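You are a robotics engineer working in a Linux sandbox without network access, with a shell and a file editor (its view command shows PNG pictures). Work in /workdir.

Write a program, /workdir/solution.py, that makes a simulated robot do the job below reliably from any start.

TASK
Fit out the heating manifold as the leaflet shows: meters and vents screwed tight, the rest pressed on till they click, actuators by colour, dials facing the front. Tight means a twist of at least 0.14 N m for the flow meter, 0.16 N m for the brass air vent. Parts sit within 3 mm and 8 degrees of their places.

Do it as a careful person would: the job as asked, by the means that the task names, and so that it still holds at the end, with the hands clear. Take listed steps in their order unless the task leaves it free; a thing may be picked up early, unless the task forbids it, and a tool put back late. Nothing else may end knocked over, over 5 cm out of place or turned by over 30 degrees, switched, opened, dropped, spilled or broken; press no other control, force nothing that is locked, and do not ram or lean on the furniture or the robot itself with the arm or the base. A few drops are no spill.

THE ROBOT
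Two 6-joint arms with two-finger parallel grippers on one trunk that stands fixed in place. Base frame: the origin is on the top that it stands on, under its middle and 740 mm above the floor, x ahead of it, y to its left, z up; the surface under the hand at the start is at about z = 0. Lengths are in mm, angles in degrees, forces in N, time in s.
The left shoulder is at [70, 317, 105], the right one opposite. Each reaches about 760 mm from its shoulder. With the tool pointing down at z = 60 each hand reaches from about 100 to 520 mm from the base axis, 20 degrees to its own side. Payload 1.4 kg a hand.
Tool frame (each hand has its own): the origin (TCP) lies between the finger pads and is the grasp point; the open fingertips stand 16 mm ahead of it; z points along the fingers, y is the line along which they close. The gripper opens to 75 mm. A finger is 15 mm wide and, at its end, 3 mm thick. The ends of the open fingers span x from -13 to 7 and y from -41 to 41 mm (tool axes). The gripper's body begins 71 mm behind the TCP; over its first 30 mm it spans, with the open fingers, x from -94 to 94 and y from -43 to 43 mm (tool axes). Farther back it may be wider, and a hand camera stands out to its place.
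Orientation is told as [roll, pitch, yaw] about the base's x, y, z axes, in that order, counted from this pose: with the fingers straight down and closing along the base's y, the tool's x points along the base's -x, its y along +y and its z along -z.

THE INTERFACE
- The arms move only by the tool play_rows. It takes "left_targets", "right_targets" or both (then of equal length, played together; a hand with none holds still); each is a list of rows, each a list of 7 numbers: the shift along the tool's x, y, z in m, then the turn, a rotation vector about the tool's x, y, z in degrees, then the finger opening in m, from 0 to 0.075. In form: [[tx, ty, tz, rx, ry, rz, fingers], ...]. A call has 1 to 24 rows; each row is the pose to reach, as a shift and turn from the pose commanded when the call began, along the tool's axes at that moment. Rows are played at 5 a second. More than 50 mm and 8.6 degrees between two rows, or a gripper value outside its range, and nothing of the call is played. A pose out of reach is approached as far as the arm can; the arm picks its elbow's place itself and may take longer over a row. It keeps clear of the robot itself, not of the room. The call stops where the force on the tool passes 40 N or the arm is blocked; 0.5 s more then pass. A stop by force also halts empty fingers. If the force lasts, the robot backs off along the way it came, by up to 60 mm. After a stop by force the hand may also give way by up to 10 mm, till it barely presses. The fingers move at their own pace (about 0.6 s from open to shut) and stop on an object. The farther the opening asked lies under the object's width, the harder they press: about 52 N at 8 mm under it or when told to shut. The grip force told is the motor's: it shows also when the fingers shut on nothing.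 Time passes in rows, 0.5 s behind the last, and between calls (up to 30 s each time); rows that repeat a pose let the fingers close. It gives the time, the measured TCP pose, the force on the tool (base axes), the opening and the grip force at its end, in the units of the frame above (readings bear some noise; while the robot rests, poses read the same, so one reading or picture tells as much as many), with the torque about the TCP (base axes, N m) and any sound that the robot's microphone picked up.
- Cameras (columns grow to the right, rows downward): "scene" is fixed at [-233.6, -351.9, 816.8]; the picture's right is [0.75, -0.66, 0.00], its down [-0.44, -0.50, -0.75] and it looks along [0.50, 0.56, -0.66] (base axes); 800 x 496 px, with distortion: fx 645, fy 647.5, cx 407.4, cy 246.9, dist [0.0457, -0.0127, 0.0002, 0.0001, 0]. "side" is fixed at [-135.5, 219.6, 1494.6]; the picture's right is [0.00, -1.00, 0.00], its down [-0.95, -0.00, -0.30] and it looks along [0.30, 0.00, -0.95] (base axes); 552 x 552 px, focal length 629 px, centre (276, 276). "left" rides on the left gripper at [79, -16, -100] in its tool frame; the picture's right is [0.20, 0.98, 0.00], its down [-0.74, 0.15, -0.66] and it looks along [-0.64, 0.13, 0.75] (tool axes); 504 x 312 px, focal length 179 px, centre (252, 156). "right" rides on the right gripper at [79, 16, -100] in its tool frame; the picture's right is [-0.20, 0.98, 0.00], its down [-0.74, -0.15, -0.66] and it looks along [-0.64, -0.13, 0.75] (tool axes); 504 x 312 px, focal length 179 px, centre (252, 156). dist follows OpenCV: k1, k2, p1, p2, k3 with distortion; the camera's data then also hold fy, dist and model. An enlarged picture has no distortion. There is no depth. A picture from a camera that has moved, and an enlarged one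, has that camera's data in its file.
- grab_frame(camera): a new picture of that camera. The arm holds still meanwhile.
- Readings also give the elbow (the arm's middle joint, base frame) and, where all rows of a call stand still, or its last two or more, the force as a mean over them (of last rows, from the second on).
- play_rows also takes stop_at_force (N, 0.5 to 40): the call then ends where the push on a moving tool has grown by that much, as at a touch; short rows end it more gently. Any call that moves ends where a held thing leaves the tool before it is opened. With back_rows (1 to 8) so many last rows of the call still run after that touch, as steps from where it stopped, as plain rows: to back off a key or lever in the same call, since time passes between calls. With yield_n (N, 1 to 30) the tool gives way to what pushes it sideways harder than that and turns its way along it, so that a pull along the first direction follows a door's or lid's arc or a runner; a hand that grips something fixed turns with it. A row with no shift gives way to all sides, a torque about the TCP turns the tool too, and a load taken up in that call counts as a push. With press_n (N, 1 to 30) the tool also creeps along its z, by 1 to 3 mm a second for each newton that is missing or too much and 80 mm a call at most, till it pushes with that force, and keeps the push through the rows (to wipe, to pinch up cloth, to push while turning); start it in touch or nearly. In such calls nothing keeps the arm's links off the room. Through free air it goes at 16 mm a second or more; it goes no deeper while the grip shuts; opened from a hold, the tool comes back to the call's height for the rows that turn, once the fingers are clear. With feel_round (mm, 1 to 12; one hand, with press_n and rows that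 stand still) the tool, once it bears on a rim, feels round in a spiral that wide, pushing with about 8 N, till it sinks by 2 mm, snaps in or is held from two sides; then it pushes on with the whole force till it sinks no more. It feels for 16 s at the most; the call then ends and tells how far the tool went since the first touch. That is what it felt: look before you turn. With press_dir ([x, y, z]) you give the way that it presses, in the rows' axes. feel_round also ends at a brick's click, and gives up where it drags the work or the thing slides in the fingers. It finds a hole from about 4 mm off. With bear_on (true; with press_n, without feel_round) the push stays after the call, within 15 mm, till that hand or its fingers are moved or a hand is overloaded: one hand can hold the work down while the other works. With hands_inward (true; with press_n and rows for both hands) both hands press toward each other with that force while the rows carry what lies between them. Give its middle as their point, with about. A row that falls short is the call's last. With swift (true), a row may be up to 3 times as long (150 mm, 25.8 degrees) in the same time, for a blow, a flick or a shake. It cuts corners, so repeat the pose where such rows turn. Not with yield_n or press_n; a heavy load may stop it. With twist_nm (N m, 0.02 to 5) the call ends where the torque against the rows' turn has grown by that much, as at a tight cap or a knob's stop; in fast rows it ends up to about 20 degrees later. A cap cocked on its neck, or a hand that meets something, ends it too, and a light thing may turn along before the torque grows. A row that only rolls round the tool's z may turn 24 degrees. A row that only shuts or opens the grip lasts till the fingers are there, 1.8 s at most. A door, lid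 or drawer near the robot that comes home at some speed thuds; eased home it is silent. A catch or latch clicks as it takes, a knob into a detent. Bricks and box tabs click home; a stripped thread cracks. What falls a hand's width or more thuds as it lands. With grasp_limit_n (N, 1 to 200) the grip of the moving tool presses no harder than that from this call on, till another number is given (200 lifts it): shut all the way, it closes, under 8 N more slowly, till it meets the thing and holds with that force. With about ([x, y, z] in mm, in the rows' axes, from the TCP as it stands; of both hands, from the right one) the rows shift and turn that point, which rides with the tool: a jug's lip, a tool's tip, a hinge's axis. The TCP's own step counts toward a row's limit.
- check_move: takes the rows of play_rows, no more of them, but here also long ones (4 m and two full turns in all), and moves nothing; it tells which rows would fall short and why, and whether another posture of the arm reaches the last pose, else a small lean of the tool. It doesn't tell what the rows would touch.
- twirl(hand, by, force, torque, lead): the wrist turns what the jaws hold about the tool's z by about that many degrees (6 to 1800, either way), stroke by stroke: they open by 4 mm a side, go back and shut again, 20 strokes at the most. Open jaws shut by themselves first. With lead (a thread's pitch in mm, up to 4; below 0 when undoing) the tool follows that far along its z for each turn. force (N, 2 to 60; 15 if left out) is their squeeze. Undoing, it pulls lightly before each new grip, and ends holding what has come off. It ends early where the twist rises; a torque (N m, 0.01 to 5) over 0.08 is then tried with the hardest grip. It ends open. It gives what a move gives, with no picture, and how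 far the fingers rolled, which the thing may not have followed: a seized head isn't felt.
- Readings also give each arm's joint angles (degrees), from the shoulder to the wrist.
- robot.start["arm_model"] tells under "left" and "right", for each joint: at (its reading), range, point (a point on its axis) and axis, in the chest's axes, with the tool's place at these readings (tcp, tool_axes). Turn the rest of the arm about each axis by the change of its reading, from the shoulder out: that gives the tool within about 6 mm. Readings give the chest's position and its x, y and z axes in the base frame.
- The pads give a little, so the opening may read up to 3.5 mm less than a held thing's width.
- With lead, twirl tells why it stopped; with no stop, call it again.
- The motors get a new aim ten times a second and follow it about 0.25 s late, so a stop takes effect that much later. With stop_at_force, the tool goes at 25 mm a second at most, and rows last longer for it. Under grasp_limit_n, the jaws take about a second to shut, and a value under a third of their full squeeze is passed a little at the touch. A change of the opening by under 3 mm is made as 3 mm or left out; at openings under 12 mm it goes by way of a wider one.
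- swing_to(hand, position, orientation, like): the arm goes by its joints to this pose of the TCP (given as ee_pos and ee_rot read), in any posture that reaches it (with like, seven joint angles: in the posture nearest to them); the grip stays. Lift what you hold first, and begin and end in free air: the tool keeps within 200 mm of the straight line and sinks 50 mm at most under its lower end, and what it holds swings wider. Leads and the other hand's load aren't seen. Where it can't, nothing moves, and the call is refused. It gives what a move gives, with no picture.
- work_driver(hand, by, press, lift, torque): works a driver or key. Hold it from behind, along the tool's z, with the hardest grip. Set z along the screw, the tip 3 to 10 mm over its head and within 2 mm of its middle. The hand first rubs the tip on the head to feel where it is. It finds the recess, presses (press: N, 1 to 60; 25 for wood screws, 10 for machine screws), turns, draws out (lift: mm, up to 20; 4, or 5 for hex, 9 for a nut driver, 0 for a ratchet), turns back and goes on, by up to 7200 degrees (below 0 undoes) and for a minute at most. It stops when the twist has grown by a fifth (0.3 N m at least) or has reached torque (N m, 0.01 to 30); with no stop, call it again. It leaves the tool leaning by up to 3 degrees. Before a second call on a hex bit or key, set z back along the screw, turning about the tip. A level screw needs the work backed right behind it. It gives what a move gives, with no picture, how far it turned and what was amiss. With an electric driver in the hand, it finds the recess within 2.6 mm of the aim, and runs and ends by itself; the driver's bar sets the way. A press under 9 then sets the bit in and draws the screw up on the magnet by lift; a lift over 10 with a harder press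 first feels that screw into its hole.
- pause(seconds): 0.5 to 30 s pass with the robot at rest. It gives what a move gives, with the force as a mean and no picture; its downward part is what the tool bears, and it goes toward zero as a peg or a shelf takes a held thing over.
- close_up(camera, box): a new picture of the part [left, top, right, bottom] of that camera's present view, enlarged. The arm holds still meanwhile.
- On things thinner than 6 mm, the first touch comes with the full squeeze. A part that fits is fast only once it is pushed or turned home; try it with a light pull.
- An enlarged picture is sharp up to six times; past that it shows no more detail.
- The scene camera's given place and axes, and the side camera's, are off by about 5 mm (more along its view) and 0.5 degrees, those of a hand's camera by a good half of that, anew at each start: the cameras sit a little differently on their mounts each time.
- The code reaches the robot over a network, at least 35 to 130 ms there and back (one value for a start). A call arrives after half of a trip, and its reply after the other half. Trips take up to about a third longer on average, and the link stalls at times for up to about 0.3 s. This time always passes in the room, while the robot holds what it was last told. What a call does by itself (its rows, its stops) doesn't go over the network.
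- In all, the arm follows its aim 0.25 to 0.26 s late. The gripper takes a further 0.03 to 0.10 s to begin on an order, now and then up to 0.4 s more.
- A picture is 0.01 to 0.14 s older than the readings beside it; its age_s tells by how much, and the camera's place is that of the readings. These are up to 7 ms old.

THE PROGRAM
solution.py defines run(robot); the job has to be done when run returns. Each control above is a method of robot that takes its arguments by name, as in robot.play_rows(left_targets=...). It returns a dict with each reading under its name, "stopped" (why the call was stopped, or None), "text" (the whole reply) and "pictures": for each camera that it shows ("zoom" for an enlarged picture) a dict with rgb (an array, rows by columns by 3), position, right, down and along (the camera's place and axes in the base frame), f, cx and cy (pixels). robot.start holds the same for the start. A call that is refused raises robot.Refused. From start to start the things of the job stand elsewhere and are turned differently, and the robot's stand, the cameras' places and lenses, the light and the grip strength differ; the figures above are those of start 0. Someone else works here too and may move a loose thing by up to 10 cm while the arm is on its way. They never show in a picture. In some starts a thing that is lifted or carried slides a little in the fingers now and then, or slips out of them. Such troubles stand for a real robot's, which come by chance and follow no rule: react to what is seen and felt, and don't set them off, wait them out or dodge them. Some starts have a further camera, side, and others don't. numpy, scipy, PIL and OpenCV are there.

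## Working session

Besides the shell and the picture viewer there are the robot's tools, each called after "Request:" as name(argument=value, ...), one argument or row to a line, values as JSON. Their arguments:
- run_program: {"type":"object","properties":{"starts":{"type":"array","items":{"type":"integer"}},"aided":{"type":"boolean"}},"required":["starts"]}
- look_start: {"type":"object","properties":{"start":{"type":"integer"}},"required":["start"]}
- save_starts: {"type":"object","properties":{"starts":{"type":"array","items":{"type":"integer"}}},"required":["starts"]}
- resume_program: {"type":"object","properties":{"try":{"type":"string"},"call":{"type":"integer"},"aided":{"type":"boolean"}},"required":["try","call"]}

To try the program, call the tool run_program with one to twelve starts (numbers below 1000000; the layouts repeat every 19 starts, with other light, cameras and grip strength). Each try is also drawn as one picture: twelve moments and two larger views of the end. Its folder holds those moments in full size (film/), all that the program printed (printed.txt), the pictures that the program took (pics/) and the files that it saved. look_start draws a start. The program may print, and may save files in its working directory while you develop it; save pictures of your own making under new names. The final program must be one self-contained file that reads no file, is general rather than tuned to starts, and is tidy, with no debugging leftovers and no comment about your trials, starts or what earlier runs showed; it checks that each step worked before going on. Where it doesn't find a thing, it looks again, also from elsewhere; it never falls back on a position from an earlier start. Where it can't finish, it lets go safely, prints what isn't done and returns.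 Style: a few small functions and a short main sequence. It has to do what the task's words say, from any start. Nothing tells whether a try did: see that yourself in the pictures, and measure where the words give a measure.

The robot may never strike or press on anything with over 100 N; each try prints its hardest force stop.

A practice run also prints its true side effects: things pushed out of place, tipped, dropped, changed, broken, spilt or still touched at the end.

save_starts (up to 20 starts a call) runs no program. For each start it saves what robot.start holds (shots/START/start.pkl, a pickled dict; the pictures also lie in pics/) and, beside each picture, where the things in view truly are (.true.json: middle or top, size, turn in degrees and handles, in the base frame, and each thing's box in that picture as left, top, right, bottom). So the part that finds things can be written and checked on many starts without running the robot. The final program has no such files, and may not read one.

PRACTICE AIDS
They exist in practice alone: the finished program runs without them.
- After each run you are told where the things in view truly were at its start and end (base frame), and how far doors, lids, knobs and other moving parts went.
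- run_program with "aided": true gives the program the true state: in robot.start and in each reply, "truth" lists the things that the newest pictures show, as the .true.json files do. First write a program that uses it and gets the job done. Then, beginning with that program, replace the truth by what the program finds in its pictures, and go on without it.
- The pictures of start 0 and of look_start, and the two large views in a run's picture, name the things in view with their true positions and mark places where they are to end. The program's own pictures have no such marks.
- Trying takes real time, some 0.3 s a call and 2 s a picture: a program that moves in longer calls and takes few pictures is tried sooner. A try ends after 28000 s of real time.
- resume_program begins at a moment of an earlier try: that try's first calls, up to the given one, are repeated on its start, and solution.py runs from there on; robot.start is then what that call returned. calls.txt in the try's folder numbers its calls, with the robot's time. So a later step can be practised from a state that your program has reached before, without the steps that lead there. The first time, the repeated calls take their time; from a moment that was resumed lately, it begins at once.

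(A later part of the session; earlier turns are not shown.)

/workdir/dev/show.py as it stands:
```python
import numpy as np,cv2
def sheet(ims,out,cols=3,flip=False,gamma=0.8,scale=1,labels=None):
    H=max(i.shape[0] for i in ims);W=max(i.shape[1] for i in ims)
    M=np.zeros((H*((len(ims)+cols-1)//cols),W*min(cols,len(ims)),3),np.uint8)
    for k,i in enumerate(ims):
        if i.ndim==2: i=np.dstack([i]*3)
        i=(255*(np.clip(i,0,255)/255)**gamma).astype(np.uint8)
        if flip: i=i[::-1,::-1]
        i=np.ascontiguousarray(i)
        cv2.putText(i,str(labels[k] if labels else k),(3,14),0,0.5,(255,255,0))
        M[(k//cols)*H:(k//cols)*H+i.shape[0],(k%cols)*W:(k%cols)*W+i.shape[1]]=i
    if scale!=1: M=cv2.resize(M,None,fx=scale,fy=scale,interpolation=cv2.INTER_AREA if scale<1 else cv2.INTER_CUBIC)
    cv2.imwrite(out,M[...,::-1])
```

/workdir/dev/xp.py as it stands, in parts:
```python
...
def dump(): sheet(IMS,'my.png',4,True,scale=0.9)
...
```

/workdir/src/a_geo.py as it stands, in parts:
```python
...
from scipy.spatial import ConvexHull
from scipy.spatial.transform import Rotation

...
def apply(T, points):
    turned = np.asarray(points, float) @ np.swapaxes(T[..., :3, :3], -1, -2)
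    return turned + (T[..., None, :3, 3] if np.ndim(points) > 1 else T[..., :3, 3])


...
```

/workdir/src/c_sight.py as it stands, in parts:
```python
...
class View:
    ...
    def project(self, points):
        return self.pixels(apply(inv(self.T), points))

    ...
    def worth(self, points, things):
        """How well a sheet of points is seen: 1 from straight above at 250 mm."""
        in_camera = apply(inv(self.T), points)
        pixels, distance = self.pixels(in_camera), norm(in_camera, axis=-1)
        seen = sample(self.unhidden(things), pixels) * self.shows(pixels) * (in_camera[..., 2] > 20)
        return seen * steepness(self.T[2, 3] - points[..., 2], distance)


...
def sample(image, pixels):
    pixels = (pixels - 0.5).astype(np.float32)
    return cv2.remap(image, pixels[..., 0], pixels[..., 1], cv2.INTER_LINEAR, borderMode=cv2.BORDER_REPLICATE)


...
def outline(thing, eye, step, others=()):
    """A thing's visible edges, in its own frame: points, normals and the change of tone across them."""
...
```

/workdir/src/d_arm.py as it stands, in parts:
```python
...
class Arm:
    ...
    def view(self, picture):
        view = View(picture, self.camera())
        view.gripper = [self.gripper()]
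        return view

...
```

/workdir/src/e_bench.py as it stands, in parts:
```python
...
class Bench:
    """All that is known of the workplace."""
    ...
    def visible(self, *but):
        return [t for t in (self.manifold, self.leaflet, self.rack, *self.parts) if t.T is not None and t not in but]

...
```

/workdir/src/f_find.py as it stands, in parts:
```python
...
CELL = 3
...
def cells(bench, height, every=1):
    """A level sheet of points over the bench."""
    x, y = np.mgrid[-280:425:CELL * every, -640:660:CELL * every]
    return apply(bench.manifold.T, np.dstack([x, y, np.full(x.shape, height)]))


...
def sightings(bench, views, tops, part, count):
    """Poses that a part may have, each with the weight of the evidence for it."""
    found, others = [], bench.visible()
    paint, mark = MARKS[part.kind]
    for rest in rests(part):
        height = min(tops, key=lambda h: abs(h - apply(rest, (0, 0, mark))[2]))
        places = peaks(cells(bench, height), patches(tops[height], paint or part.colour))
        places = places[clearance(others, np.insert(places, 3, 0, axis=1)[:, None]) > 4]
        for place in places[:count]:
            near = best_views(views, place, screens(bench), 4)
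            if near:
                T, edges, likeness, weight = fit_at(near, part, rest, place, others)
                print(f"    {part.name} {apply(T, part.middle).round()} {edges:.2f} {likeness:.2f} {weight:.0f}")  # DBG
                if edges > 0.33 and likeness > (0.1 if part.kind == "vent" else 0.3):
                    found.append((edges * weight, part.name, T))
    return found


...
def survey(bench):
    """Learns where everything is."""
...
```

```bash
cd /workdir && sed -i 's/likeness > (0.1 if part.kind == "vent" else 0.3)/likeness > (0.12 if part.kind in ("vent", "dial") else 0.3)/' src/f_find.py && sed -i 's/print(\(.*\))  # DBG/log(\1)  # DBG/' src/*.py && cat > dev/dbg.py <<'E'
"""development logging; the final build has none of it"""
import sys,pickle,time,os
import numpy as np,cv2
np.set_printoptions(precision=1,suppress=True,linewidth=220)
STATE=dict(calls=0,t=0,file=None,n=0)
def log(*a):
    text=' '.join(f'{x:.2f}' if isinstance(x,(float,np.floating)) else str(x) for x in a)
    if STATE['file']: STATE['file'].write(f"{STATE['calls']:4d} {text}\n");STATE['file'].flush()
    elif STATE.get('loud',True): print(text)
def snap(name,view,things,others=()):
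    if not STATE['file']: return
    from c_sight import outline,apply
    im=view.rgb.copy()
    for t in things:
        P,N,E=outline(t,view.T[:3,3],2,[o for o in [*things,*others,*view.gripper] if o is not t])
        for u in view.project(apply(t.T,P)):
            if abs(u).max()<2000: cv2.circle(im,tuple(((u-0.5)*16).astype(int).tolist()),12,(0,255,255),-1,cv2.LINE_AA,4)
    os.makedirs('snaps',exist_ok=True);cv2.imwrite(f"snaps/{STATE['calls']:04d}_{name.replace(' ','_')}.jpg",im[::-1,::-1,::-1])
def keep(name,bench,views=False):
    if not STATE['file']: return
    import copy
    b=copy.copy(bench);b.robot=None;b.arms=[copy.copy(a) for a in bench.arms]
    for a in b.arms: a.robot=None;a.reply={k:v for k,v in a.reply.items() if k!='pictures'}
    b.views=[copy.copy(v) for v in bench.views] if views else []
    for v in b.views: v.smooth=None;v.toned={}
    os.makedirs('states',exist_ok=True);pickle.dump(b,open(f"states/{STATE['calls']:04d}_{name.replace(' ','_')}.pkl",'wb'))
class Spy:
    def __init__(s,r,calls=0):
        s.r=r;s.start=r.start;s.Refused=r.Refused;STATE['file']=open('log.txt','w');STATE['calls']=calls
    def __getattr__(s,n):
        f=getattr(s.r,n)
        def g(**k):
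            try: r=f(**k)
            except s.Refused as e:
                log('!! refused',n,str(e)[:200]);raise
            STATE['calls']+=1
            said=[l for l in r['text'].split('\n') if 'heard' in l or 'stopped' in l or 'out of reach' in l]
            if said: log('  !',n,' | '.join(said)[:260])
            if r.get('truth'): STATE['truth']=r['truth']
            return r
        return g
E
sed -i 's/^from scipy.spatial.transform import Rotation/from scipy.spatial.transform import Rotation\nfrom dbg import log, snap, keep, STATE  # DBG/' src/a_geo.py && cat > dev/x1.py <<'E'
import sys,pickle,time
sys.path[:0]=['/workdir/src','/workdir/dev']
from f_find import *
from dbg import Spy
def run(robot):
    t0=time.process_time()
    b=Bench(Spy(robot));survey(b);keep('survey',b,True)
    print([p.name for p in b.parts if p.T is None],b.zones==ZONES,len(b.views),'cpu',round(time.process_time()-t0))
E
```

```text
(no output)
```

Request:
run_program(
  starts=[1,2,3,4,6,7,8,10],
)

```text
start 1: the program ran to its end; ended at 213 s after 89 calls; force stops 0; side effects: none; picture: runs/034_start1/film.png
truly, at the start (base frame, mm): flow meter middle [313.0, 130.0, 53.0], turned -107.0 degrees; flow meter middle [294.0, 67.0, 53.0], turned -107.0 degrees; flow meter middle [274.0, 4.0, 53.0], turned -107.0 degrees; flow meter middle [374.0, 111.0, 53.0], turned -107.0 degrees; red locking collar middle [296.0, 691.0, 11.0], turned -148.0 degrees; red locking collar middle [125.0, 426.0, 11.0], turned 54.0 degrees; red locking collar middle [226.0, 485.0, 11.0], turned -59.0 degrees; red locking collar middle [186.0, 767.0, 11.0], turned -169.0 degrees; brass air vent middle [355.0, 48.0, 52.0], turned -107.0 degrees; brass air vent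 middle [336.0, -15.0, 52.0], turned -107.0 degrees; green actuator middle [322.0, 517.0, 26.0], turned -56.0 degrees; yellow actuator middle [384.0, 804.0, 21.0], turned -3.0 degrees; purple actuator middle [445.0, 557.0, 21.0], turned 51.0 degrees; orange actuator middle [448.0, 659.0, 26.0], turned -78.0 degrees; red valve handle middle [536.0, 404.0, 9.0], turned -78.0 degrees; blue valve handle middle [87.0, 620.0, 9.0], turned -126.0 degrees
truly, at the end (base frame, mm): flow meter middle [313.0, 130.0, 53.0], turned -107.0 degrees; flow meter middle [294.0, 67.0, 53.0], turned -107.0 degrees; flow meter middle [274.0, 4.0, 53.0], turned -107.0 degrees; flow meter middle [374.0, 111.0, 53.0], turned -107.0 degrees; red locking collar middle [296.0, 691.0, 11.0], turned -148.0 degrees; red locking collar middle [125.0, 426.0, 11.0], turned 54.0 degrees; red locking collar middle [226.0, 485.0, 11.0], turned -59.0 degrees; red locking collar middle [186.0, 767.0, 11.0], turned -169.0 degrees; brass air vent middle [355.0, 48.0, 52.0], turned -107.0 degrees; brass air vent middle [336.0, -15.0, 52.0], turned -107.0 degrees; green actuator middle [322.0, 517.0, 26.0], turned -56.0 degrees; yellow actuator middle [384.0, 804.0, 21.0], turned -3.0 degrees; purple actuator middle [445.0, 557.0, 21.0], turned 51.0 degrees; orange actuator middle [448.0, 659.0, 26.0], turned -78.0 degrees; red valve handle middle [536.0, 404.0, 9.0], turned -78.0 degrees; blue valve handle middle [87.0, 620.0, 9.0], turned -126.0 degrees
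['collar', 'yellow actuator'] True 34 cpu 28

start 2: the program ran to its end; ended at 252 s after 100 calls; force stops 0; side effects: none; picture: runs/034_start2/film.png
truly, at the start (base frame, mm): flow meter middle [267.0, -2.0, 53.0], turned -87.0 degrees; flow meter middle [270.0, -68.0, 53.0], turned -87.0 degrees; flow meter middle [273.0, -134.0, 53.0], turned -87.0 degrees; flow meter middle [331.0, 1.0, 53.0], turned -87.0 degrees; red locking collar middle [112.0, 721.0, 11.0], turned 6.0 degrees; red locking collar middle [460.0, 513.0, 11.0], turned 157.0 degrees; red locking collar middle [540.0, 390.0, 11.0], turned -53.0 degrees; red locking collar middle [169.0, 267.0, 11.0], turned 124.0 degrees; brass air vent middle [334.0, -65.0, 52.0], turned -87.0 degrees; brass air vent middle [337.0, -131.0, 52.0], turned -87.0 degrees; green actuator middle [338.0, 468.0, 26.0], turned -96.0 degrees; yellow actuator middle [400.0, 788.0, 21.0], turned 91.0 degrees; purple actuator middle [442.0, 584.0, 26.0], turned -65.0 degrees; orange actuator middle [287.0, 580.0, 21.0], turned 52.0 degrees; red valve handle middle [524.0, 642.0, 9.0], turned 151.0 degrees; blue valve handle middle [450.0, 387.0, 9.0], turned -95.0 degrees
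truly, at the end (base frame, mm): flow meter middle [267.0, -2.0, 53.0], turned -87.0 degrees; flow meter middle [270.0, -68.0, 53.0], turned -87.0 degrees; flow meter middle [273.0, -134.0, 53.0], turned -87.0 degrees; flow meter middle [331.0, 1.0, 53.0], turned -87.0 degrees; red locking collar middle [112.0, 721.0, 11.0], turned 6.0 degrees; red locking collar middle [460.0, 513.0, 11.0], turned 157.0 degrees; red locking collar middle [540.0, 390.0, 11.0], turned -53.0 degrees; red locking collar middle [169.0, 267.0, 11.0], turned 124.0 degrees; brass air vent middle [334.0, -65.0, 52.0], turned -87.0 degrees; brass air vent middle [337.0, -131.0, 52.0], turned -87.0 degrees; green actuator middle [338.0, 468.0, 26.0], turned -96.0 degrees; yellow actuator middle [400.0, 788.0, 21.0], turned 91.0 degrees; purple actuator middle [442.0, 584.0, 26.0], turned -65.0 degrees; orange actuator middle [287.0, 580.0, 21.0], turned 52.0 degrees; red valve handle middle [524.0, 642.0, 9.0], turned 151.0 degrees; blue valve handle middle [450.0, 387.0, 9.0], turned -95.0 degrees
['yellow actuator'] True 36 cpu 30

start 3: the program ran to its end; ended at 222 s after 95 calls; force stops 0; side effects: none; picture: runs/034_start3/film.png
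truly, at the start (base frame, mm): flow meter middle [265.0, -436.0, 53.0], turned -100.0 degrees; flow meter middle [254.0, -501.0, 53.0], turned -100.0 degrees; flow meter middle [243.0, -566.0, 53.0], turned -100.0 degrees; flow meter middle [328.0, -446.0, 53.0], turned -100.0 degrees; red locking collar middle [190.0, 170.0, 11.0], turned -164.0 degrees; red locking collar middle [430.0, 252.0, 11.0], turned -125.0 degrees; red locking collar middle [251.0, 337.0, 11.0], turned 164.0 degrees; red locking collar middle [181.0, -12.0, 11.0], turned 35.0 degrees; brass air vent middle [317.0, -512.0, 52.0], turned -100.0 degrees; brass air vent middle [306.0, -577.0, 52.0], turned -100.0 degrees; green actuator middle [271.0, 113.0, 26.0], turned -61.0 degrees; yellow actuator middle [323.0, 283.0, 21.0], turned -17.0 degrees; purple actuator middle [478.0, 60.0, 26.0], turned -101.0 degrees; orange actuator middle [508.0, 201.0, 26.0], turned -52.0 degrees; red valve handle middle [156.0, 352.0, 9.0], turned 105.0 degrees; blue valve handle middle [545.0, -119.0, 9.0], turned 20.0 degrees
truly, at the end (base frame, mm): flow meter middle [265.0, -436.0, 53.0], turned -100.0 degrees; flow meter middle [254.0, -501.0, 53.0], turned -100.0 degrees; flow meter middle [243.0, -566.0, 53.0], turned -100.0 degrees; flow meter middle [328.0, -446.0, 53.0], turned -100.0 degrees; red locking collar middle [190.0, 170.0, 11.0], turned -164.0 degrees; red locking collar middle [430.0, 252.0, 11.0], turned -125.0 degrees; red locking collar middle [251.0, 337.0, 11.0], turned 164.0 degrees; red locking collar middle [181.0, -12.0, 11.0], turned 35.0 degrees; brass air vent middle [317.0, -512.0, 52.0], turned -100.0 degrees; brass air vent middle [306.0, -577.0, 52.0], turned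 -100.0 degrees; green actuator middle [271.0, 113.0, 26.0], turned -61.0 degrees; yellow actuator middle [323.0, 283.0, 21.0], turned -17.0 degrees; purple actuator middle [478.0, 60.0, 26.0], turned -101.0 degrees; orange actuator middle [508.0, 201.0, 26.0], turned -52.0 degrees; red valve handle middle [156.0, 352.0, 9.0], turned 105.0 degrees; blue valve handle middle [545.0, -119.0, 9.0], turned 20.0 degrees
[] True 36 cpu 29

start 4: the program ran to its end; ended at 247 s after 99 calls; force stops 0; side effects: none; picture: runs/034_start4/film.png
truly, at the start (base frame, mm): flow meter middle [271.0, -240.0, 53.0], turned -96.0 degrees; flow meter middle [264.0, -305.0, 53.0], turned -96.0 degrees; flow meter middle [257.0, -371.0, 53.0], turned -96.0 degrees; flow meter middle [334.0, -246.0, 53.0], turned -96.0 degrees; red locking collar middle [103.0, 119.0, 11.0], turned -7.0 degrees; red locking collar middle [446.0, 363.0, 11.0], turned 126.0 degrees; red locking collar middle [676.0, 324.0, 11.0], turned 119.0 degrees; brass air vent middle [328.0, -312.0, 52.0], turned -96.0 degrees; brass air vent middle [321.0, -377.0, 52.0], turned -96.0 degrees; green actuator middle [353.0, 279.0, 26.0], turned -112.0 degrees; yellow actuator middle [374.0, 435.0, 21.0], turned -69.0 degrees; purple actuator middle [464.0, 293.0, 21.0], turned -12.0 degrees; orange actuator middle [338.0, 365.0, 26.0], turned -88.0 degrees; red valve handle middle [484.0, 67.0, 9.0], turned -25.0 degrees; blue valve handle middle [454.0, 230.0, 9.0], turned 3.0 degrees; dial thermometer middle [128.0, -161.0, 7.0], turned 109.0 degrees
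truly, at the end (base frame, mm): flow meter middle [271.0, -240.0, 53.0], turned -96.0 degrees; flow meter middle [264.0, -305.0, 53.0], turned -96.0 degrees; flow meter middle [257.0, -371.0, 53.0], turned -96.0 degrees; flow meter middle [334.0, -246.0, 53.0], turned -96.0 degrees; red locking collar middle [103.0, 119.0, 11.0], turned -7.0 degrees; red locking collar middle [446.0, 363.0, 11.0], turned 126.0 degrees; red locking collar middle [676.0, 324.0, 11.0], turned 119.0 degrees; brass air vent middle [328.0, -312.0, 52.0], turned -96.0 degrees; brass air vent middle [321.0, -377.0, 52.0], turned -96.0 degrees; green actuator middle [353.0, 279.0, 26.0], turned -112.0 degrees; yellow actuator middle [374.0, 435.0, 21.0], turned -69.0 degrees; purple actuator middle [464.0, 293.0, 21.0], turned -12.0 degrees; orange actuator middle [338.0, 365.0, 26.0], turned -88.0 degrees; red valve handle middle [484.0, 67.0, 9.0], turned -25.0 degrees; blue valve handle middle [454.0, 230.0, 9.0], turned 3.0 degrees; dial thermometer middle [128.0, -161.0, 7.0], turned 109.0 degrees
['collar'] True 36 cpu 28

start 6: the program crashed; ended at 202 s after 83 calls; force stops 0; side effects: none; picture: runs/034_start6/film.png
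truly, at the start (base frame, mm): flow meter middle [318.0, -493.0, 53.0], turned -108.0 degrees; flow meter middle [298.0, -556.0, 53.0], turned -108.0 degrees; flow meter middle [277.0, -618.0, 53.0], turned -108.0 degrees; flow meter middle [379.0, -512.0, 53.0], turned -108.0 degrees; red locking collar middle [214.0, -112.0, 11.0], turned 81.0 degrees; red locking collar middle [585.0, 43.0, 11.0], turned -17.0 degrees; red locking collar middle [462.0, 259.0, 11.0], turned -32.0 degrees; red locking collar middle [504.0, 51.0, 11.0], turned 32.0 degrees; brass air vent middle [358.0, -575.0, 52.0], turned -108.0 degrees; brass air vent middle [338.0, -638.0, 52.0], turned -108.0 degrees; green actuator middle [322.0, -54.0, 26.0], turned -64.0 degrees; yellow actuator middle [320.0, 271.0, 21.0], turned 54.0 degrees; purple actuator middle [501.0, -27.0, 26.0], turned -124.0 degrees; orange actuator middle [371.0, 134.0, 26.0], turned -119.0 degrees; red valve handle middle [231.0, -259.0, 9.0], turned 15.0 degrees; blue valve handle middle [423.0, -99.0, 9.0], turned 128.0 degrees
truly, at the end (base frame, mm): flow meter middle [318.0, -493.0, 53.0], turned -108.0 degrees; flow meter middle [298.0, -556.0, 53.0], turned -108.0 degrees; flow meter middle [277.0, -618.0, 53.0], turned -108.0 degrees; flow meter middle [379.0, -512.0, 53.0], turned -108.0 degrees; red locking collar middle [214.0, -112.0, 11.0], turned 81.0 degrees; red locking collar middle [585.0, 43.0, 11.0], turned -17.0 degrees; red locking collar middle [462.0, 259.0, 11.0], turned -32.0 degrees; red locking collar middle [504.0, 51.0, 11.0], turned 32.0 degrees; brass air vent middle [358.0, -575.0, 52.0], turned -108.0 degrees; brass air vent middle [338.0, -638.0, 52.0], turned -108.0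 degrees; green actuator middle [322.0, -54.0, 26.0], turned -64.0 degrees; yellow actuator middle [320.0, 271.0, 21.0], turned 54.0 degrees; purple actuator middle [501.0, -27.0, 26.0], turned -124.0 degrees; orange actuator middle [371.0, 134.0, 26.0], turned -119.0 degrees; red valve handle middle [231.0, -259.0, 9.0], turned 15.0 degrees; blue valve handle middle [423.0, -99.0, 9.0], turned 128.0 degrees
Traceback (most recent call last):
  File "/workdir/dev/x1.py", line 7, in run
    b=Bench(Spy(robot));survey(b);keep('survey',b,True)
                        ~~~~~~^^^
  File "/workdir/src/f_find.py", line 220, in survey
    tour(bench, cells(bench, 10, 12), bench.views, 8)
    ~~~~^^^^^^^^^^^^^^^^^^^^^^^^^^^^^^^^^^^^^^^^^^^^^
  File "/workdir/src/f_find.py", line 188, in tour
    bench.travel(arm, pool[worth.argmax()])
    ~~~~~~~~~~~~^^^^^^^^^^^^^^^^^^^^^^^^^^^
  File "/workdir/src/e_bench.py", line 60, in travel
    raise Setback("there is no free way")
d_arm.Setback: there is no free way

start 7: the program ran to its end; ended at 257 s after 97 calls; force stops 0; side effects: none; picture: runs/034_start7/film.png
truly, at the start (base frame, mm): flow meter middle [336.0, -484.0, 53.0], turned -93.0 degrees; flow meter middle [332.0, -549.0, 53.0], turned -93.0 degrees; flow meter middle [328.0, -615.0, 53.0], turned -93.0 degrees; flow meter middle [399.0, -487.0, 53.0], turned -93.0 degrees; red locking collar middle [380.0, 93.0, 11.0], turned -70.0 degrees; red locking collar middle [138.0, -305.0, 11.0], turned 4.0 degrees; red locking collar middle [604.0, -112.0, 11.0], turned -66.0 degrees; red locking collar middle [119.0, -175.0, 11.0], turned 172.0 degrees; brass air vent middle [396.0, -553.0, 52.0], turned -93.0 degrees; brass air vent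 middle [392.0, -619.0, 52.0], turned -93.0 degrees; green actuator middle [456.0, -33.0, 26.0], turned -120.0 degrees; yellow actuator middle [313.0, 164.0, 26.0], turned -88.0 degrees; purple actuator middle [458.0, 45.0, 26.0], turned -82.0 degrees; orange actuator middle [385.0, 18.0, 26.0], turned -107.0 degrees; red valve handle middle [245.0, 143.0, 9.0], turned -108.0 degrees; blue valve handle middle [373.0, 284.0, 9.0], turned -163.0 degrees
truly, at the end (base frame, mm): flow meter middle [336.0, -484.0, 53.0], turned -93.0 degrees; flow meter middle [332.0, -549.0, 53.0], turned -93.0 degrees; flow meter middle [328.0, -615.0, 53.0], turned -93.0 degrees; flow meter middle [399.0, -487.0, 53.0], turned -93.0 degrees; red locking collar middle [380.0, 93.0, 11.0], turned -70.0 degrees; red locking collar middle [138.0, -305.0, 11.0], turned 4.0 degrees; red locking collar middle [604.0, -112.0, 11.0], turned -66.0 degrees; red locking collar middle [119.0, -175.0, 11.0], turned 172.0 degrees; brass air vent middle [396.0, -553.0, 52.0], turned -93.0 degrees; brass air vent middle [392.0, -619.0, 52.0], turned -93.0 degrees; green actuator middle [456.0, -33.0, 26.0], turned -120.0 degrees; yellow actuator middle [313.0, 164.0, 26.0], turned -88.0 degrees; purple actuator middle [458.0, 45.0, 26.0], turned -82.0 degrees; orange actuator middle [385.0, 18.0, 26.0], turned -107.0 degrees; red valve handle middle [245.0, 143.0, 9.0], turned -108.0 degrees; blue valve handle middle [373.0, 284.0, 9.0], turned -163.0 degrees
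['dial'] True 36 cpu 31

start 8: the program ran to its end; ended at 249 s after 99 calls; force stops 0; side effects: none; picture: runs/034_start8/film.png
truly, at the start (base frame, mm): flow meter middle [127.0, -4.0, 53.0], turned -61.0 degrees; flow meter middle [160.0, -62.0, 53.0], turned -61.0 degrees; flow meter middle [192.0, -119.0, 53.0], turned -61.0 degrees; flow meter middle [183.0, 27.0, 53.0], turned -61.0 degrees; red locking collar middle [420.0, 640.0, 11.0], turned 53.0 degrees; red locking collar middle [181.0, 363.0, 11.0], turned -170.0 degrees; red locking collar middle [154.0, 627.0, 11.0], turned 26.0 degrees; red locking collar middle [497.0, 663.0, 11.0], turned 173.0 degrees; brass air vent middle [215.0, -30.0, 52.0], turned -61.0 degrees; brass air vent middle [248.0, -88.0, 52.0], turned -61.0 degrees; green actuator middle [469.0, 400.0, 26.0], turned -74.0 degrees; yellow actuator middle [435.0, 766.0, 21.0], turned 76.0 degrees; purple actuator middle [464.0, 552.0, 21.0], turned 90.0 degrees; orange actuator middle [370.0, 566.0, 26.0], turned -89.0 degrees; red valve handle middle [270.0, 578.0, 9.0], turned 73.0 degrees; blue valve handle middle [575.0, 318.0, 9.0], turned -116.0 degrees
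truly, at the end (base frame, mm): flow meter middle [127.0, -4.0, 53.0], turned -61.0 degrees; flow meter middle [160.0, -62.0, 53.0], turned -61.0 degrees; flow meter middle [192.0, -119.0, 53.0], turned -61.0 degrees; flow meter middle [183.0, 27.0, 53.0], turned -61.0 degrees; red locking collar middle [420.0, 640.0, 11.0], turned 53.0 degrees; red locking collar middle [181.0, 363.0, 11.0], turned -170.0 degrees; red locking collar middle [154.0, 627.0, 11.0], turned 26.0 degrees; red locking collar middle [497.0, 663.0, 11.0], turned 173.0 degrees; brass air vent middle [215.0, -30.0, 52.0], turned -61.0 degrees; brass air vent middle [248.0, -88.0, 52.0], turned -61.0 degrees; green actuator middle [469.0, 400.0, 26.0], turned -74.0 degrees; yellow actuator middle [435.0, 766.0, 21.0], turned 76.0 degrees; purple actuator middle [464.0, 552.0, 21.0], turned 90.0 degrees; orange actuator middle [370.0, 566.0, 26.0], turned -89.0 degrees; red valve handle middle [270.0, 578.0, 9.0], turned 73.0 degrees; blue valve handle middle [575.0, 318.0, 9.0], turned -116.0 degrees
['yellow actuator'] True 36 cpu 27

start 10: the program ran to its end; ended at 241 s after 91 calls; force stops 0; side effects: none; picture: runs/034_start10/film.png
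truly, at the start (base frame, mm): flow meter middle [159.0, -30.0, 53.0], turned -92.0 degrees; flow meter middle [157.0, -96.0, 53.0], turned -92.0 degrees; flow meter middle [155.0, -162.0, 53.0], turned -92.0 degrees; flow meter middle [223.0, -33.0, 53.0], turned -92.0 degrees; red locking collar middle [190.0, 803.0, 11.0], turned -38.0 degrees; red locking collar middle [227.0, 556.0, 11.0], turned 111.0 degrees; red locking collar middle [290.0, 659.0, 11.0], turned -89.0 degrees; red locking collar middle [12.0, 513.0, 11.0], turned -132.0 degrees; brass air vent middle [221.0, -98.0, 52.0], turned -92.0 degrees; brass air vent middle [219.0, -164.0, 52.0], turned -92.0 degrees; green actuator middle [366.0, 534.0, 21.0], turned 177.0 degrees; yellow actuator middle [460.0, 696.0, 21.0], turned 170.0 degrees; purple actuator middle [476.0, 541.0, 21.0], turned 163.0 degrees; orange actuator middle [362.0, 649.0, 26.0], turned -121.0 degrees; red valve handle middle [620.0, 346.0, 9.0], turned 113.0 degrees; blue valve handle middle [514.0, 291.0, 9.0], turned 16.0 degrees
truly, at the end (base frame, mm): flow meter middle [159.0, -30.0, 53.0], turned -92.0 degrees; flow meter middle [157.0, -96.0, 53.0], turned -92.0 degrees; flow meter middle [155.0, -162.0, 53.0], turned -92.0 degrees; flow meter middle [223.0, -33.0, 53.0], turned -92.0 degrees; red locking collar middle [190.0, 803.0, 11.0], turned -38.0 degrees; red locking collar middle [227.0, 556.0, 11.0], turned 111.0 degrees; red locking collar middle [290.0, 659.0, 11.0], turned -89.0 degrees; red locking collar middle [12.0, 513.0, 11.0], turned -132.0 degrees; brass air vent middle [221.0, -98.0, 52.0], turned -92.0 degrees; brass air vent middle [219.0, -164.0, 52.0], turned -92.0 degrees; green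 actuator middle [366.0, 534.0, 21.0], turned 177.0 degrees; yellow actuator middle [460.0, 696.0, 21.0], turned 170.0 degrees; purple actuator middle [476.0, 541.0, 21.0], turned 163.0 degrees; orange actuator middle [362.0, 649.0, 26.0], turned -121.0 degrees; red valve handle middle [620.0, 346.0, 9.0], turned 113.0 degrees; blue valve handle middle [514.0, 291.0, 9.0], turned 16.0 degrees
['collar'] True 35 cpu 28
```

Request:
run_program(
  starts=[11,12,13,14,15,16,17,18],
)

```text
start 11: the program ran to its end; ended at 233 s after 96 calls; force stops 0; side effects: none; picture: runs/035_start11/film.png
truly, at the start (base frame, mm): flow meter middle [274.0, -365.0, 53.0], turned -93.0 degrees; flow meter middle [271.0, -431.0, 53.0], turned -93.0 degrees; flow meter middle [268.0, -497.0, 53.0], turned -93.0 degrees; flow meter middle [338.0, -368.0, 53.0], turned -93.0 degrees; red locking collar middle [361.0, 207.0, 11.0], turned -19.0 degrees; red locking collar middle [176.0, -44.0, 11.0], turned -165.0 degrees; red locking collar middle [238.0, -147.0, 11.0], turned 80.0 degrees; red locking collar middle [450.0, 32.0, 11.0], turned -65.0 degrees; brass air vent middle [335.0, -434.0, 52.0], turned -93.0 degrees; brass air vent middle [332.0, -500.0, 52.0], turned -93.0 degrees; green actuator middle [364.0, 131.0, 26.0], turned -109.0 degrees; yellow actuator middle [490.0, 231.0, 21.0], turned -10.0 degrees; purple actuator middle [563.0, 91.0, 21.0], turned -166.0 degrees; orange actuator middle [262.0, 193.0, 26.0], turned -86.0 degrees; red valve handle middle [296.0, 100.0, 9.0], turned -112.0 degrees; blue valve handle middle [346.0, 350.0, 9.0], turned -126.0 degrees
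truly, at the end (base frame, mm): flow meter middle [274.0, -365.0, 53.0], turned -93.0 degrees; flow meter middle [271.0, -431.0, 53.0], turned -93.0 degrees; flow meter middle [268.0, -497.0, 53.0], turned -93.0 degrees; flow meter middle [338.0, -368.0, 53.0], turned -93.0 degrees; red locking collar middle [361.0, 207.0, 11.0], turned -19.0 degrees; red locking collar middle [176.0, -44.0, 11.0], turned -165.0 degrees; red locking collar middle [238.0, -147.0, 11.0], turned 80.0 degrees; red locking collar middle [450.0, 32.0, 11.0], turned -65.0 degrees; brass air vent middle [335.0, -434.0, 52.0], turned -93.0 degrees; brass air vent middle [332.0, -500.0, 52.0], turned -93.0 degrees; green actuator middle [364.0, 131.0, 26.0], turned -109.0 degrees; yellow actuator middle [490.0, 231.0, 21.0], turned -10.0 degrees; purple actuator middle [563.0, 91.0, 21.0], turned -166.0 degrees; orange actuator middle [262.0, 193.0, 26.0], turned -86.0 degrees; red valve handle middle [296.0, 100.0, 9.0], turned -112.0 degrees; blue valve handle middle [346.0, 350.0, 9.0], turned -126.0 degrees
['collar', 'yellow actuator', 'orange actuator'] True 36 cpu 35

start 12: the program ran to its end; ended at 231 s after 92 calls; force stops 0; side effects: none; picture: runs/035_start12/film.png
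truly, at the start (base frame, mm): flow meter middle [257.0, -533.0, 53.0], turned -90.0 degrees; flow meter middle [257.0, -599.0, 53.0], turned -90.0 degrees; flow meter middle [256.0, -665.0, 53.0], turned -90.0 degrees; flow meter middle [321.0, -533.0, 53.0], turned -90.0 degrees; red locking collar middle [614.0, 0.0, 11.0], turned -97.0 degrees; red locking collar middle [398.0, 221.0, 11.0], turned -164.0 degrees; red locking collar middle [134.0, -250.0, 11.0], turned -103.0 degrees; red locking collar middle [56.0, -169.0, 11.0], turned 91.0 degrees; brass air vent middle [321.0, -599.0, 52.0], turned -90.0 degrees; brass air vent middle [320.0, -665.0, 52.0], turned -90.0 degrees; green actuator middle [334.0, -19.0, 26.0], turned -112.0 degrees; yellow actuator middle [532.0, 272.0, 21.0], turned 80.0 degrees; purple actuator middle [438.0, -85.0, 21.0], turned 84.0 degrees; orange actuator middle [410.0, 48.0, 26.0], turned -76.0 degrees; red valve handle middle [102.0, 112.0, 9.0], turned -135.0 degrees; blue valve handle middle [320.0, 196.0, 9.0], turned 30.0 degrees
truly, at the end (base frame, mm): flow meter middle [257.0, -533.0, 53.0], turned -90.0 degrees; flow meter middle [257.0, -599.0, 53.0], turned -90.0 degrees; flow meter middle [256.0, -665.0, 53.0], turned -90.0 degrees; flow meter middle [321.0, -533.0, 53.0], turned -90.0 degrees; red locking collar middle [614.0, 0.0, 11.0], turned -97.0 degrees; red locking collar middle [398.0, 221.0, 11.0], turned -164.0 degrees; red locking collar middle [134.0, -250.0, 11.0], turned -103.0 degrees; red locking collar middle [56.0, -169.0, 11.0], turned 91.0 degrees; brass air vent middle [321.0, -599.0, 52.0], turned -90.0 degrees; brass air vent middle [320.0, -665.0, 52.0], turned -90.0 degrees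; green actuator middle [334.0, -19.0, 26.0], turned -112.0 degrees; yellow actuator middle [532.0, 272.0, 21.0], turned 80.0 degrees; purple actuator middle [438.0, -85.0, 21.0], turned 84.0 degrees; orange actuator middle [410.0, 48.0, 26.0], turned -76.0 degrees; red valve handle middle [102.0, 112.0, 9.0], turned -135.0 degrees; blue valve handle middle [320.0, 196.0, 9.0], turned 30.0 degrees
[] True 35 cpu 30

start 13: the program ran to its end; ended at 259 s after 99 calls; force stops 0; side effects: none; picture: runs/035_start13/film.png
truly, at the start (base frame, mm): flow meter middle [170.0, 64.0, 53.0], turned -101.0 degrees; flow meter middle [158.0, -1.0, 53.0], turned -101.0 degrees; flow meter middle [146.0, -66.0, 53.0], turned -101.0 degrees; flow meter middle [233.0, 52.0, 53.0], turned -101.0 degrees; red locking collar middle [157.0, 426.0, 11.0], turned 108.0 degrees; red locking collar middle [145.0, 605.0, 11.0], turned -96.0 degrees; red locking collar middle [155.0, 362.0, 11.0], turned 150.0 degrees; brass air vent middle [221.0, -13.0, 52.0], turned -101.0 degrees; brass air vent middle [209.0, -78.0, 52.0], turned -101.0 degrees; green actuator middle [362.0, 516.0, 26.0], turned -59.0 degrees; yellow actuator middle [407.0, 741.0, 21.0], turned -114.0 degrees; purple actuator middle [510.0, 522.0, 21.0], turned -42.0 degrees; orange actuator middle [382.0, 647.0, 26.0], turned -99.0 degrees; red valve handle middle [294.0, 631.0, 9.0], turned 2.0 degrees; blue valve handle middle [471.0, 641.0, 9.0], turned -145.0 degrees; dial thermometer middle [164.0, 107.0, 7.0], turned 119.0 degrees
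truly, at the end (base frame, mm): flow meter middle [170.0, 64.0, 53.0], turned -101.0 degrees; flow meter middle [158.0, -1.0, 53.0], turned -101.0 degrees; flow meter middle [146.0, -66.0, 53.0], turned -101.0 degrees; flow meter middle [233.0, 52.0, 53.0], turned -101.0 degrees; red locking collar middle [157.0, 426.0, 11.0], turned 108.0 degrees; red locking collar middle [145.0, 605.0, 11.0], turned -96.0 degrees; red locking collar middle [155.0, 362.0, 11.0], turned 150.0 degrees; brass air vent middle [221.0, -13.0, 52.0], turned -101.0 degrees; brass air vent middle [209.0, -78.0, 52.0], turned -101.0 degrees; green actuator middle [362.0, 516.0, 26.0], turned -59.0 degrees; yellow actuator middle [407.0, 741.0, 21.0], turned -114.0 degrees; purple actuator middle [510.0, 522.0, 21.0], turned -42.0 degrees; orange actuator middle [382.0, 647.0, 26.0], turned -99.0 degrees; red valve handle middle [294.0, 631.0, 9.0], turned 2.0 degrees; blue valve handle middle [471.0, 641.0, 9.0], turned -145.0 degrees; dial thermometer middle [164.0, 107.0, 7.0], turned 119.0 degrees
[] True 36 cpu 29

start 14: the program ran to its end; ended at 264 s after 102 calls; force stops 0; side effects: none; picture: runs/035_start14/film.png
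truly, at the start (base frame, mm): flow meter middle [324.0, -413.0, 53.0], turned -93.0 degrees; flow meter middle [321.0, -479.0, 53.0], turned -93.0 degrees; flow meter middle [317.0, -545.0, 53.0], turned -93.0 degrees; flow meter middle [388.0, -416.0, 53.0], turned -93.0 degrees; red locking collar middle [242.0, 394.0, 11.0], turned 169.0 degrees; red locking collar middle [21.0, 100.0, 11.0], turned -2.0 degrees; red locking collar middle [248.0, -124.0, 11.0], turned -103.0 degrees; red locking collar middle [332.0, 48.0, 11.0], turned -51.0 degrees; brass air vent middle [385.0, -482.0, 52.0], turned -93.0 degrees; brass air vent middle [381.0, -548.0, 52.0], turned -93.0 degrees; green actuator middle [282.0, 154.0, 26.0], turned -95.0 degrees; yellow actuator middle [441.0, 294.0, 21.0], turned 116.0 degrees; purple actuator middle [581.0, 33.0, 26.0], turned -125.0 degrees; orange actuator middle [428.0, 98.0, 21.0], turned 41.0 degrees; red valve handle middle [512.0, 31.0, 9.0], turned -114.0 degrees; blue valve handle middle [220.0, 279.0, 9.0], turned -114.0 degrees
truly, at the end (base frame, mm): flow meter middle [324.0, -413.0, 53.0], turned -93.0 degrees; flow meter middle [321.0, -479.0, 53.0], turned -93.0 degrees; flow meter middle [317.0, -545.0, 53.0], turned -93.0 degrees; flow meter middle [388.0, -416.0, 53.0], turned -93.0 degrees; red locking collar middle [242.0, 394.0, 11.0], turned 169.0 degrees; red locking collar middle [21.0, 100.0, 11.0], turned -2.0 degrees; red locking collar middle [248.0, -124.0, 11.0], turned -103.0 degrees; red locking collar middle [332.0, 48.0, 11.0], turned -51.0 degrees; brass air vent middle [385.0, -482.0, 52.0], turned -93.0 degrees; brass air vent middle [381.0, -548.0, 52.0], turned -93.0 degrees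; green actuator middle [282.0, 154.0, 26.0], turned -95.0 degrees; yellow actuator middle [441.0, 294.0, 21.0], turned 116.0 degrees; purple actuator middle [581.0, 33.0, 26.0], turned -125.0 degrees; orange actuator middle [428.0, 98.0, 21.0], turned 41.0 degrees; red valve handle middle [512.0, 31.0, 9.0], turned -114.0 degrees; blue valve handle middle [220.0, 279.0, 9.0], turned -114.0 degrees
[] True 36 cpu 30

start 15: the program ran to its end; ended at 233 s after 96 calls; force stops 0; side effects: none; picture: runs/035_start15/film.png
truly, at the start (base frame, mm): flow meter middle [262.0, -409.0, 53.0], turned -90.0 degrees; flow meter middle [262.0, -475.0, 53.0], turned -90.0 degrees; flow meter middle [262.0, -541.0, 53.0], turned -90.0 degrees; flow meter middle [326.0, -409.0, 53.0], turned -90.0 degrees; red locking collar middle [201.0, -1.0, 11.0], turned -146.0 degrees; red locking collar middle [548.0, 77.0, 11.0], turned -132.0 degrees; red locking collar middle [43.0, 90.0, 11.0], turned -172.0 degrees; red locking collar middle [352.0, 277.0, 11.0], turned 52.0 degrees; brass air vent middle [326.0, -475.0, 52.0], turned -90.0 degrees; brass air vent middle [326.0, -541.0, 52.0], turned -90.0 degrees; green actuator middle [311.0, 84.0, 21.0], turned 11.0 degrees; yellow actuator middle [271.0, 242.0, 26.0], turned -94.0 degrees; purple actuator middle [450.0, 105.0, 26.0], turned -78.0 degrees; orange actuator middle [384.0, 180.0, 26.0], turned -109.0 degrees; red valve handle middle [200.0, 68.0, 9.0], turned 20.0 degrees; blue valve handle middle [423.0, 241.0, 9.0], turned 8.0 degrees
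truly, at the end (base frame, mm): flow meter middle [262.0, -409.0, 53.0], turned -90.0 degrees; flow meter middle [262.0, -475.0, 53.0], turned -90.0 degrees; flow meter middle [262.0, -541.0, 53.0], turned -90.0 degrees; flow meter middle [326.0, -409.0, 53.0], turned -90.0 degrees; red locking collar middle [201.0, -1.0, 11.0], turned -146.0 degrees; red locking collar middle [548.0, 77.0, 11.0], turned -132.0 degrees; red locking collar middle [43.0, 90.0, 11.0], turned -172.0 degrees; red locking collar middle [352.0, 277.0, 11.0], turned 52.0 degrees; brass air vent middle [326.0, -475.0, 52.0], turned -90.0 degrees; brass air vent middle [326.0, -541.0, 52.0], turned -90.0 degrees; green actuator middle [311.0, 84.0, 21.0], turned 11.0 degrees; yellow actuator middle [271.0, 242.0, 26.0], turned -94.0 degrees; purple actuator middle [450.0, 105.0, 26.0], turned -78.0 degrees; orange actuator middle [384.0, 180.0, 26.0], turned -109.0 degrees; red valve handle middle [200.0, 68.0, 9.0], turned 20.0 degrees; blue valve handle middle [423.0, 241.0, 9.0], turned 8.0 degrees
['collar'] True 36 cpu 30

start 16: the program ran to its end; ended at 238 s after 98 calls; force stops 0; side effects: none; picture: runs/035_start16/film.png
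truly, at the start (base frame, mm): flow meter middle [165.0, -481.0, 53.0], turned -112.0 degrees; flow meter middle [141.0, -542.0, 53.0], turned -112.0 degrees; flow meter middle [116.0, -603.0, 53.0], turned -112.0 degrees; flow meter middle [225.0, -505.0, 53.0], turned -112.0 degrees; red locking collar middle [446.0, -74.0, 11.0], turned -51.0 degrees; red locking collar middle [207.0, 138.0, 11.0], turned -172.0 degrees; red locking collar middle [225.0, -228.0, 11.0], turned 165.0 degrees; red locking collar middle [223.0, -33.0, 11.0], turned -163.0 degrees; brass air vent middle [200.0, -566.0, 52.0], turned -112.0 degrees; brass air vent middle [175.0, -627.0, 52.0], turned -112.0 degrees; green actuator middle [363.0, -7.0, 21.0], turned 175.0 degrees; yellow actuator middle [295.0, 136.0, 21.0], turned 38.0 degrees; purple actuator middle [562.0, -37.0, 26.0], turned -60.0 degrees; orange actuator middle [406.0, 117.0, 26.0], turned -75.0 degrees; red valve handle middle [537.0, 229.0, 9.0], turned -157.0 degrees; blue valve handle middle [119.0, -83.0, 9.0], turned -65.0 degrees
truly, at the end (base frame, mm): flow meter middle [165.0, -481.0, 53.0], turned -112.0 degrees; flow meter middle [141.0, -542.0, 53.0], turned -112.0 degrees; flow meter middle [116.0, -603.0, 53.0], turned -112.0 degrees; flow meter middle [225.0, -505.0, 53.0], turned -112.0 degrees; red locking collar middle [446.0, -74.0, 11.0], turned -51.0 degrees; red locking collar middle [207.0, 138.0, 11.0], turned -172.0 degrees; red locking collar middle [225.0, -228.0, 11.0], turned 165.0 degrees; red locking collar middle [223.0, -33.0, 11.0], turned -163.0 degrees; brass air vent middle [200.0, -566.0, 52.0], turned -112.0 degrees; brass air vent middle [175.0, -627.0, 52.0],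 turned -112.0 degrees; green actuator middle [363.0, -7.0, 21.0], turned 175.0 degrees; yellow actuator middle [295.0, 136.0, 21.0], turned 38.0 degrees; purple actuator middle [562.0, -37.0, 26.0], turned -60.0 degrees; orange actuator middle [406.0, 117.0, 26.0], turned -75.0 degrees; red valve handle middle [537.0, 229.0, 9.0], turned -157.0 degrees; blue valve handle middle [119.0, -83.0, 9.0], turned -65.0 degrees
['collar'] True 36 cpu 32

start 17: the program ran to its end; ended at 252 s after 96 calls; force stops 0; side effects: none; picture: runs/035_start17/film.png
truly, at the start (base frame, mm): flow meter middle [193.0, 87.0, 53.0], turned -118.0 degrees; flow meter middle [163.0, 29.0, 53.0], turned -118.0 degrees; flow meter middle [132.0, -30.0, 53.0], turned -118.0 degrees; flow meter middle [250.0, 57.0, 53.0], turned -118.0 degrees; red locking collar middle [115.0, 551.0, 11.0], turned -114.0 degrees; red locking collar middle [299.0, 813.0, 11.0], turned -179.0 degrees; red locking collar middle [142.0, 266.0, 11.0], turned 98.0 degrees; red locking collar middle [583.0, 592.0, 11.0], turned 161.0 degrees; brass air vent middle [219.0, -1.0, 52.0], turned -118.0 degrees; brass air vent middle [188.0, -59.0, 52.0], turned -118.0 degrees; green actuator middle [298.0, 512.0, 26.0], turned -123.0 degrees; yellow actuator middle [276.0, 651.0, 21.0], turned 14.0 degrees; purple actuator middle [486.0, 487.0, 21.0], turned -86.0 degrees; orange actuator middle [403.0, 568.0, 26.0], turned -105.0 degrees; red valve handle middle [216.0, 742.0, 9.0], turned -22.0 degrees; blue valve handle middle [442.0, 736.0, 9.0], turned 115.0 degrees
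truly, at the end (base frame, mm): flow meter middle [193.0, 87.0, 53.0], turned -118.0 degrees; flow meter middle [163.0, 29.0, 53.0], turned -118.0 degrees; flow meter middle [132.0, -30.0, 53.0], turned -118.0 degrees; flow meter middle [250.0, 57.0, 53.0], turned -118.0 degrees; red locking collar middle [115.0, 551.0, 11.0], turned -114.0 degrees; red locking collar middle [299.0, 813.0, 11.0], turned -179.0 degrees; red locking collar middle [142.0, 266.0, 11.0], turned 98.0 degrees; red locking collar middle [583.0, 592.0, 11.0], turned 161.0 degrees; brass air vent middle [219.0, -1.0, 52.0], turned -118.0 degrees; brass air vent middle [188.0, -59.0, 52.0], turned -118.0 degrees; green actuator middle [298.0, 512.0, 26.0], turned -123.0 degrees; yellow actuator middle [276.0, 651.0, 21.0], turned 14.0 degrees; purple actuator middle [486.0, 487.0, 21.0], turned -86.0 degrees; orange actuator middle [403.0, 568.0, 26.0], turned -105.0 degrees; red valve handle middle [216.0, 742.0, 9.0], turned -22.0 degrees; blue valve handle middle [442.0, 736.0, 9.0], turned 115.0 degrees
[] True 36 cpu 27

start 18: the program ran to its end; ended at 236 s after 95 calls; force stops 0; side effects: none; picture: runs/035_start18/film.png
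truly, at the start (base frame, mm): flow meter middle [203.0, -217.0, 53.0], turned -84.0 degrees; flow meter middle [210.0, -283.0, 53.0], turned -84.0 degrees; flow meter middle [217.0, -349.0, 53.0], turned -84.0 degrees; flow meter middle [266.0, -211.0, 53.0], turned -84.0 degrees; red locking collar middle [614.0, 434.0, 11.0], turned 164.0 degrees; red locking collar middle [328.0, 365.0, 11.0], turned -67.0 degrees; red locking collar middle [185.0, 322.0, 11.0], turned 118.0 degrees; red locking collar middle [336.0, 294.0, 11.0], turned 173.0 degrees; brass air vent middle [273.0, -276.0, 52.0], turned -84.0 degrees; brass air vent middle [280.0, -342.0, 52.0], turned -84.0 degrees; green actuator middle [417.0, 257.0, 26.0], turned -101.0 degrees; yellow actuator middle [297.0, 528.0, 21.0], turned 61.0 degrees; purple actuator middle [452.0, 324.0, 26.0], turned -110.0 degrees; orange actuator middle [258.0, 344.0, 26.0], turned -63.0 degrees; red valve handle middle [152.0, 424.0, 9.0], turned -157.0 degrees; blue valve handle middle [566.0, 342.0, 9.0], turned 44.0 degrees
truly, at the end (base frame, mm): flow meter middle [203.0, -217.0, 53.0], turned -84.0 degrees; flow meter middle [210.0, -283.0, 53.0], turned -84.0 degrees; flow meter middle [217.0, -349.0, 53.0], turned -84.0 degrees; flow meter middle [266.0, -211.0, 53.0], turned -84.0 degrees; red locking collar middle [614.0, 434.0, 11.0], turned 164.0 degrees; red locking collar middle [328.0, 365.0, 11.0], turned -67.0 degrees; red locking collar middle [185.0, 322.0, 11.0], turned 118.0 degrees; red locking collar middle [336.0, 294.0, 11.0], turned 173.0 degrees; brass air vent middle [273.0, -276.0, 52.0], turned -84.0 degrees; brass air vent middle [280.0, -342.0, 52.0], turned -84.0 degrees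; green actuator middle [417.0, 257.0, 26.0], turned -101.0 degrees; yellow actuator middle [297.0, 528.0, 21.0], turned 61.0 degrees; purple actuator middle [452.0, 324.0, 26.0], turned -110.0 degrees; orange actuator middle [258.0, 344.0, 26.0], turned -63.0 degrees; red valve handle middle [152.0, 424.0, 9.0], turned -157.0 degrees; blue valve handle middle [566.0, 342.0, 9.0], turned 44.0 degrees
[] True 36 cpu 28
```

```bash
cd /workdir && cat > dev/sv.py <<'E'
import sys,pickle,glob,json,time
sys.path[:0]=['/workdir/src','/workdir/dev']
from f_find import *
from show import sheet
import dbg
def load(f):
    b=pickle.load(open(f,'rb'))
    for v in b.views: v.smooth=cv2.GaussianBlur(v.rgb.astype(np.float32),(0,0),0.8)
    return b
def surveyed(s): return load(sorted(glob.glob(f'/workdir/runs/*_start{s}/states/*_survey.pkl'))[-1])
def topimg(b,h=14,views=None,k=2):
    P=cells(b,h);tot=0;W=1e-9
    for v in views or b.views:
        w=v.worth(P,[b.manifold]);tot=tot+w[...,None]*np.log(sample(v.smooth,v.project(P))+6);W=W+w
    im=np.clip(np.exp(tot/W[...,None])*1.3,0,255).astype(np.uint8)
    im[(W>0.003)!=cv2.erode((W>0.003)*1.0,np.ones((3,3)))]=(0,0,255);im[(W>0.1)!=cv2.erode((W>0.1)*1.0,np.ones((3,3)))]=(0,255,0)
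    im=cv2.resize(im,None,fx=k,fy=k)
    for t in b.visible(b.manifold):
        for s in t.solids:
            u=(apply(inv(b.manifold.T)@t.T,s.points)-(-280,-640,0))[:,1::-1]/CELL*k+k/2
            cv2.polylines(im,[cv2.convexHull(u.astype(np.int32))],True,(0,255,255) if s.paint in('white','wood','mirror') else (255,255,255))
    return im[::-1,::-1]
E
python - <<'E'
import sys;sys.path.insert(0,'dev')
from sv import *
L=[1,2,4,7,8,10,11,15,16]
sheet([topimg(surveyed(s),k=1.4) for s in L],'tmp/a.png',3,labels=L)
E
grep -h -i "sight\|fit\|leaflet\|rack\|manifold" runs/034_start6/log.txt | tail -5 | cut -c1-150
```

```text
  48   fit [0.2 0.2 0.4 0.4 0.2 0.2 0.2 0.2]
  50   sight 0.81 [-0.7 -3.6 -0.2 -0.6  0.7 -0.1]
  50   fit [0.3 0.2 0.5 0.5 0.2 0.4 0.2 0.2 0.4]
  52   sight 0.74 [-2.9 -2.3  3.4  0.2  0.7  0.2]
  52   fit [0.5 0.2 0.5 0.5 0.2 0.4 0.3 0.2 0.3 0.5]
```

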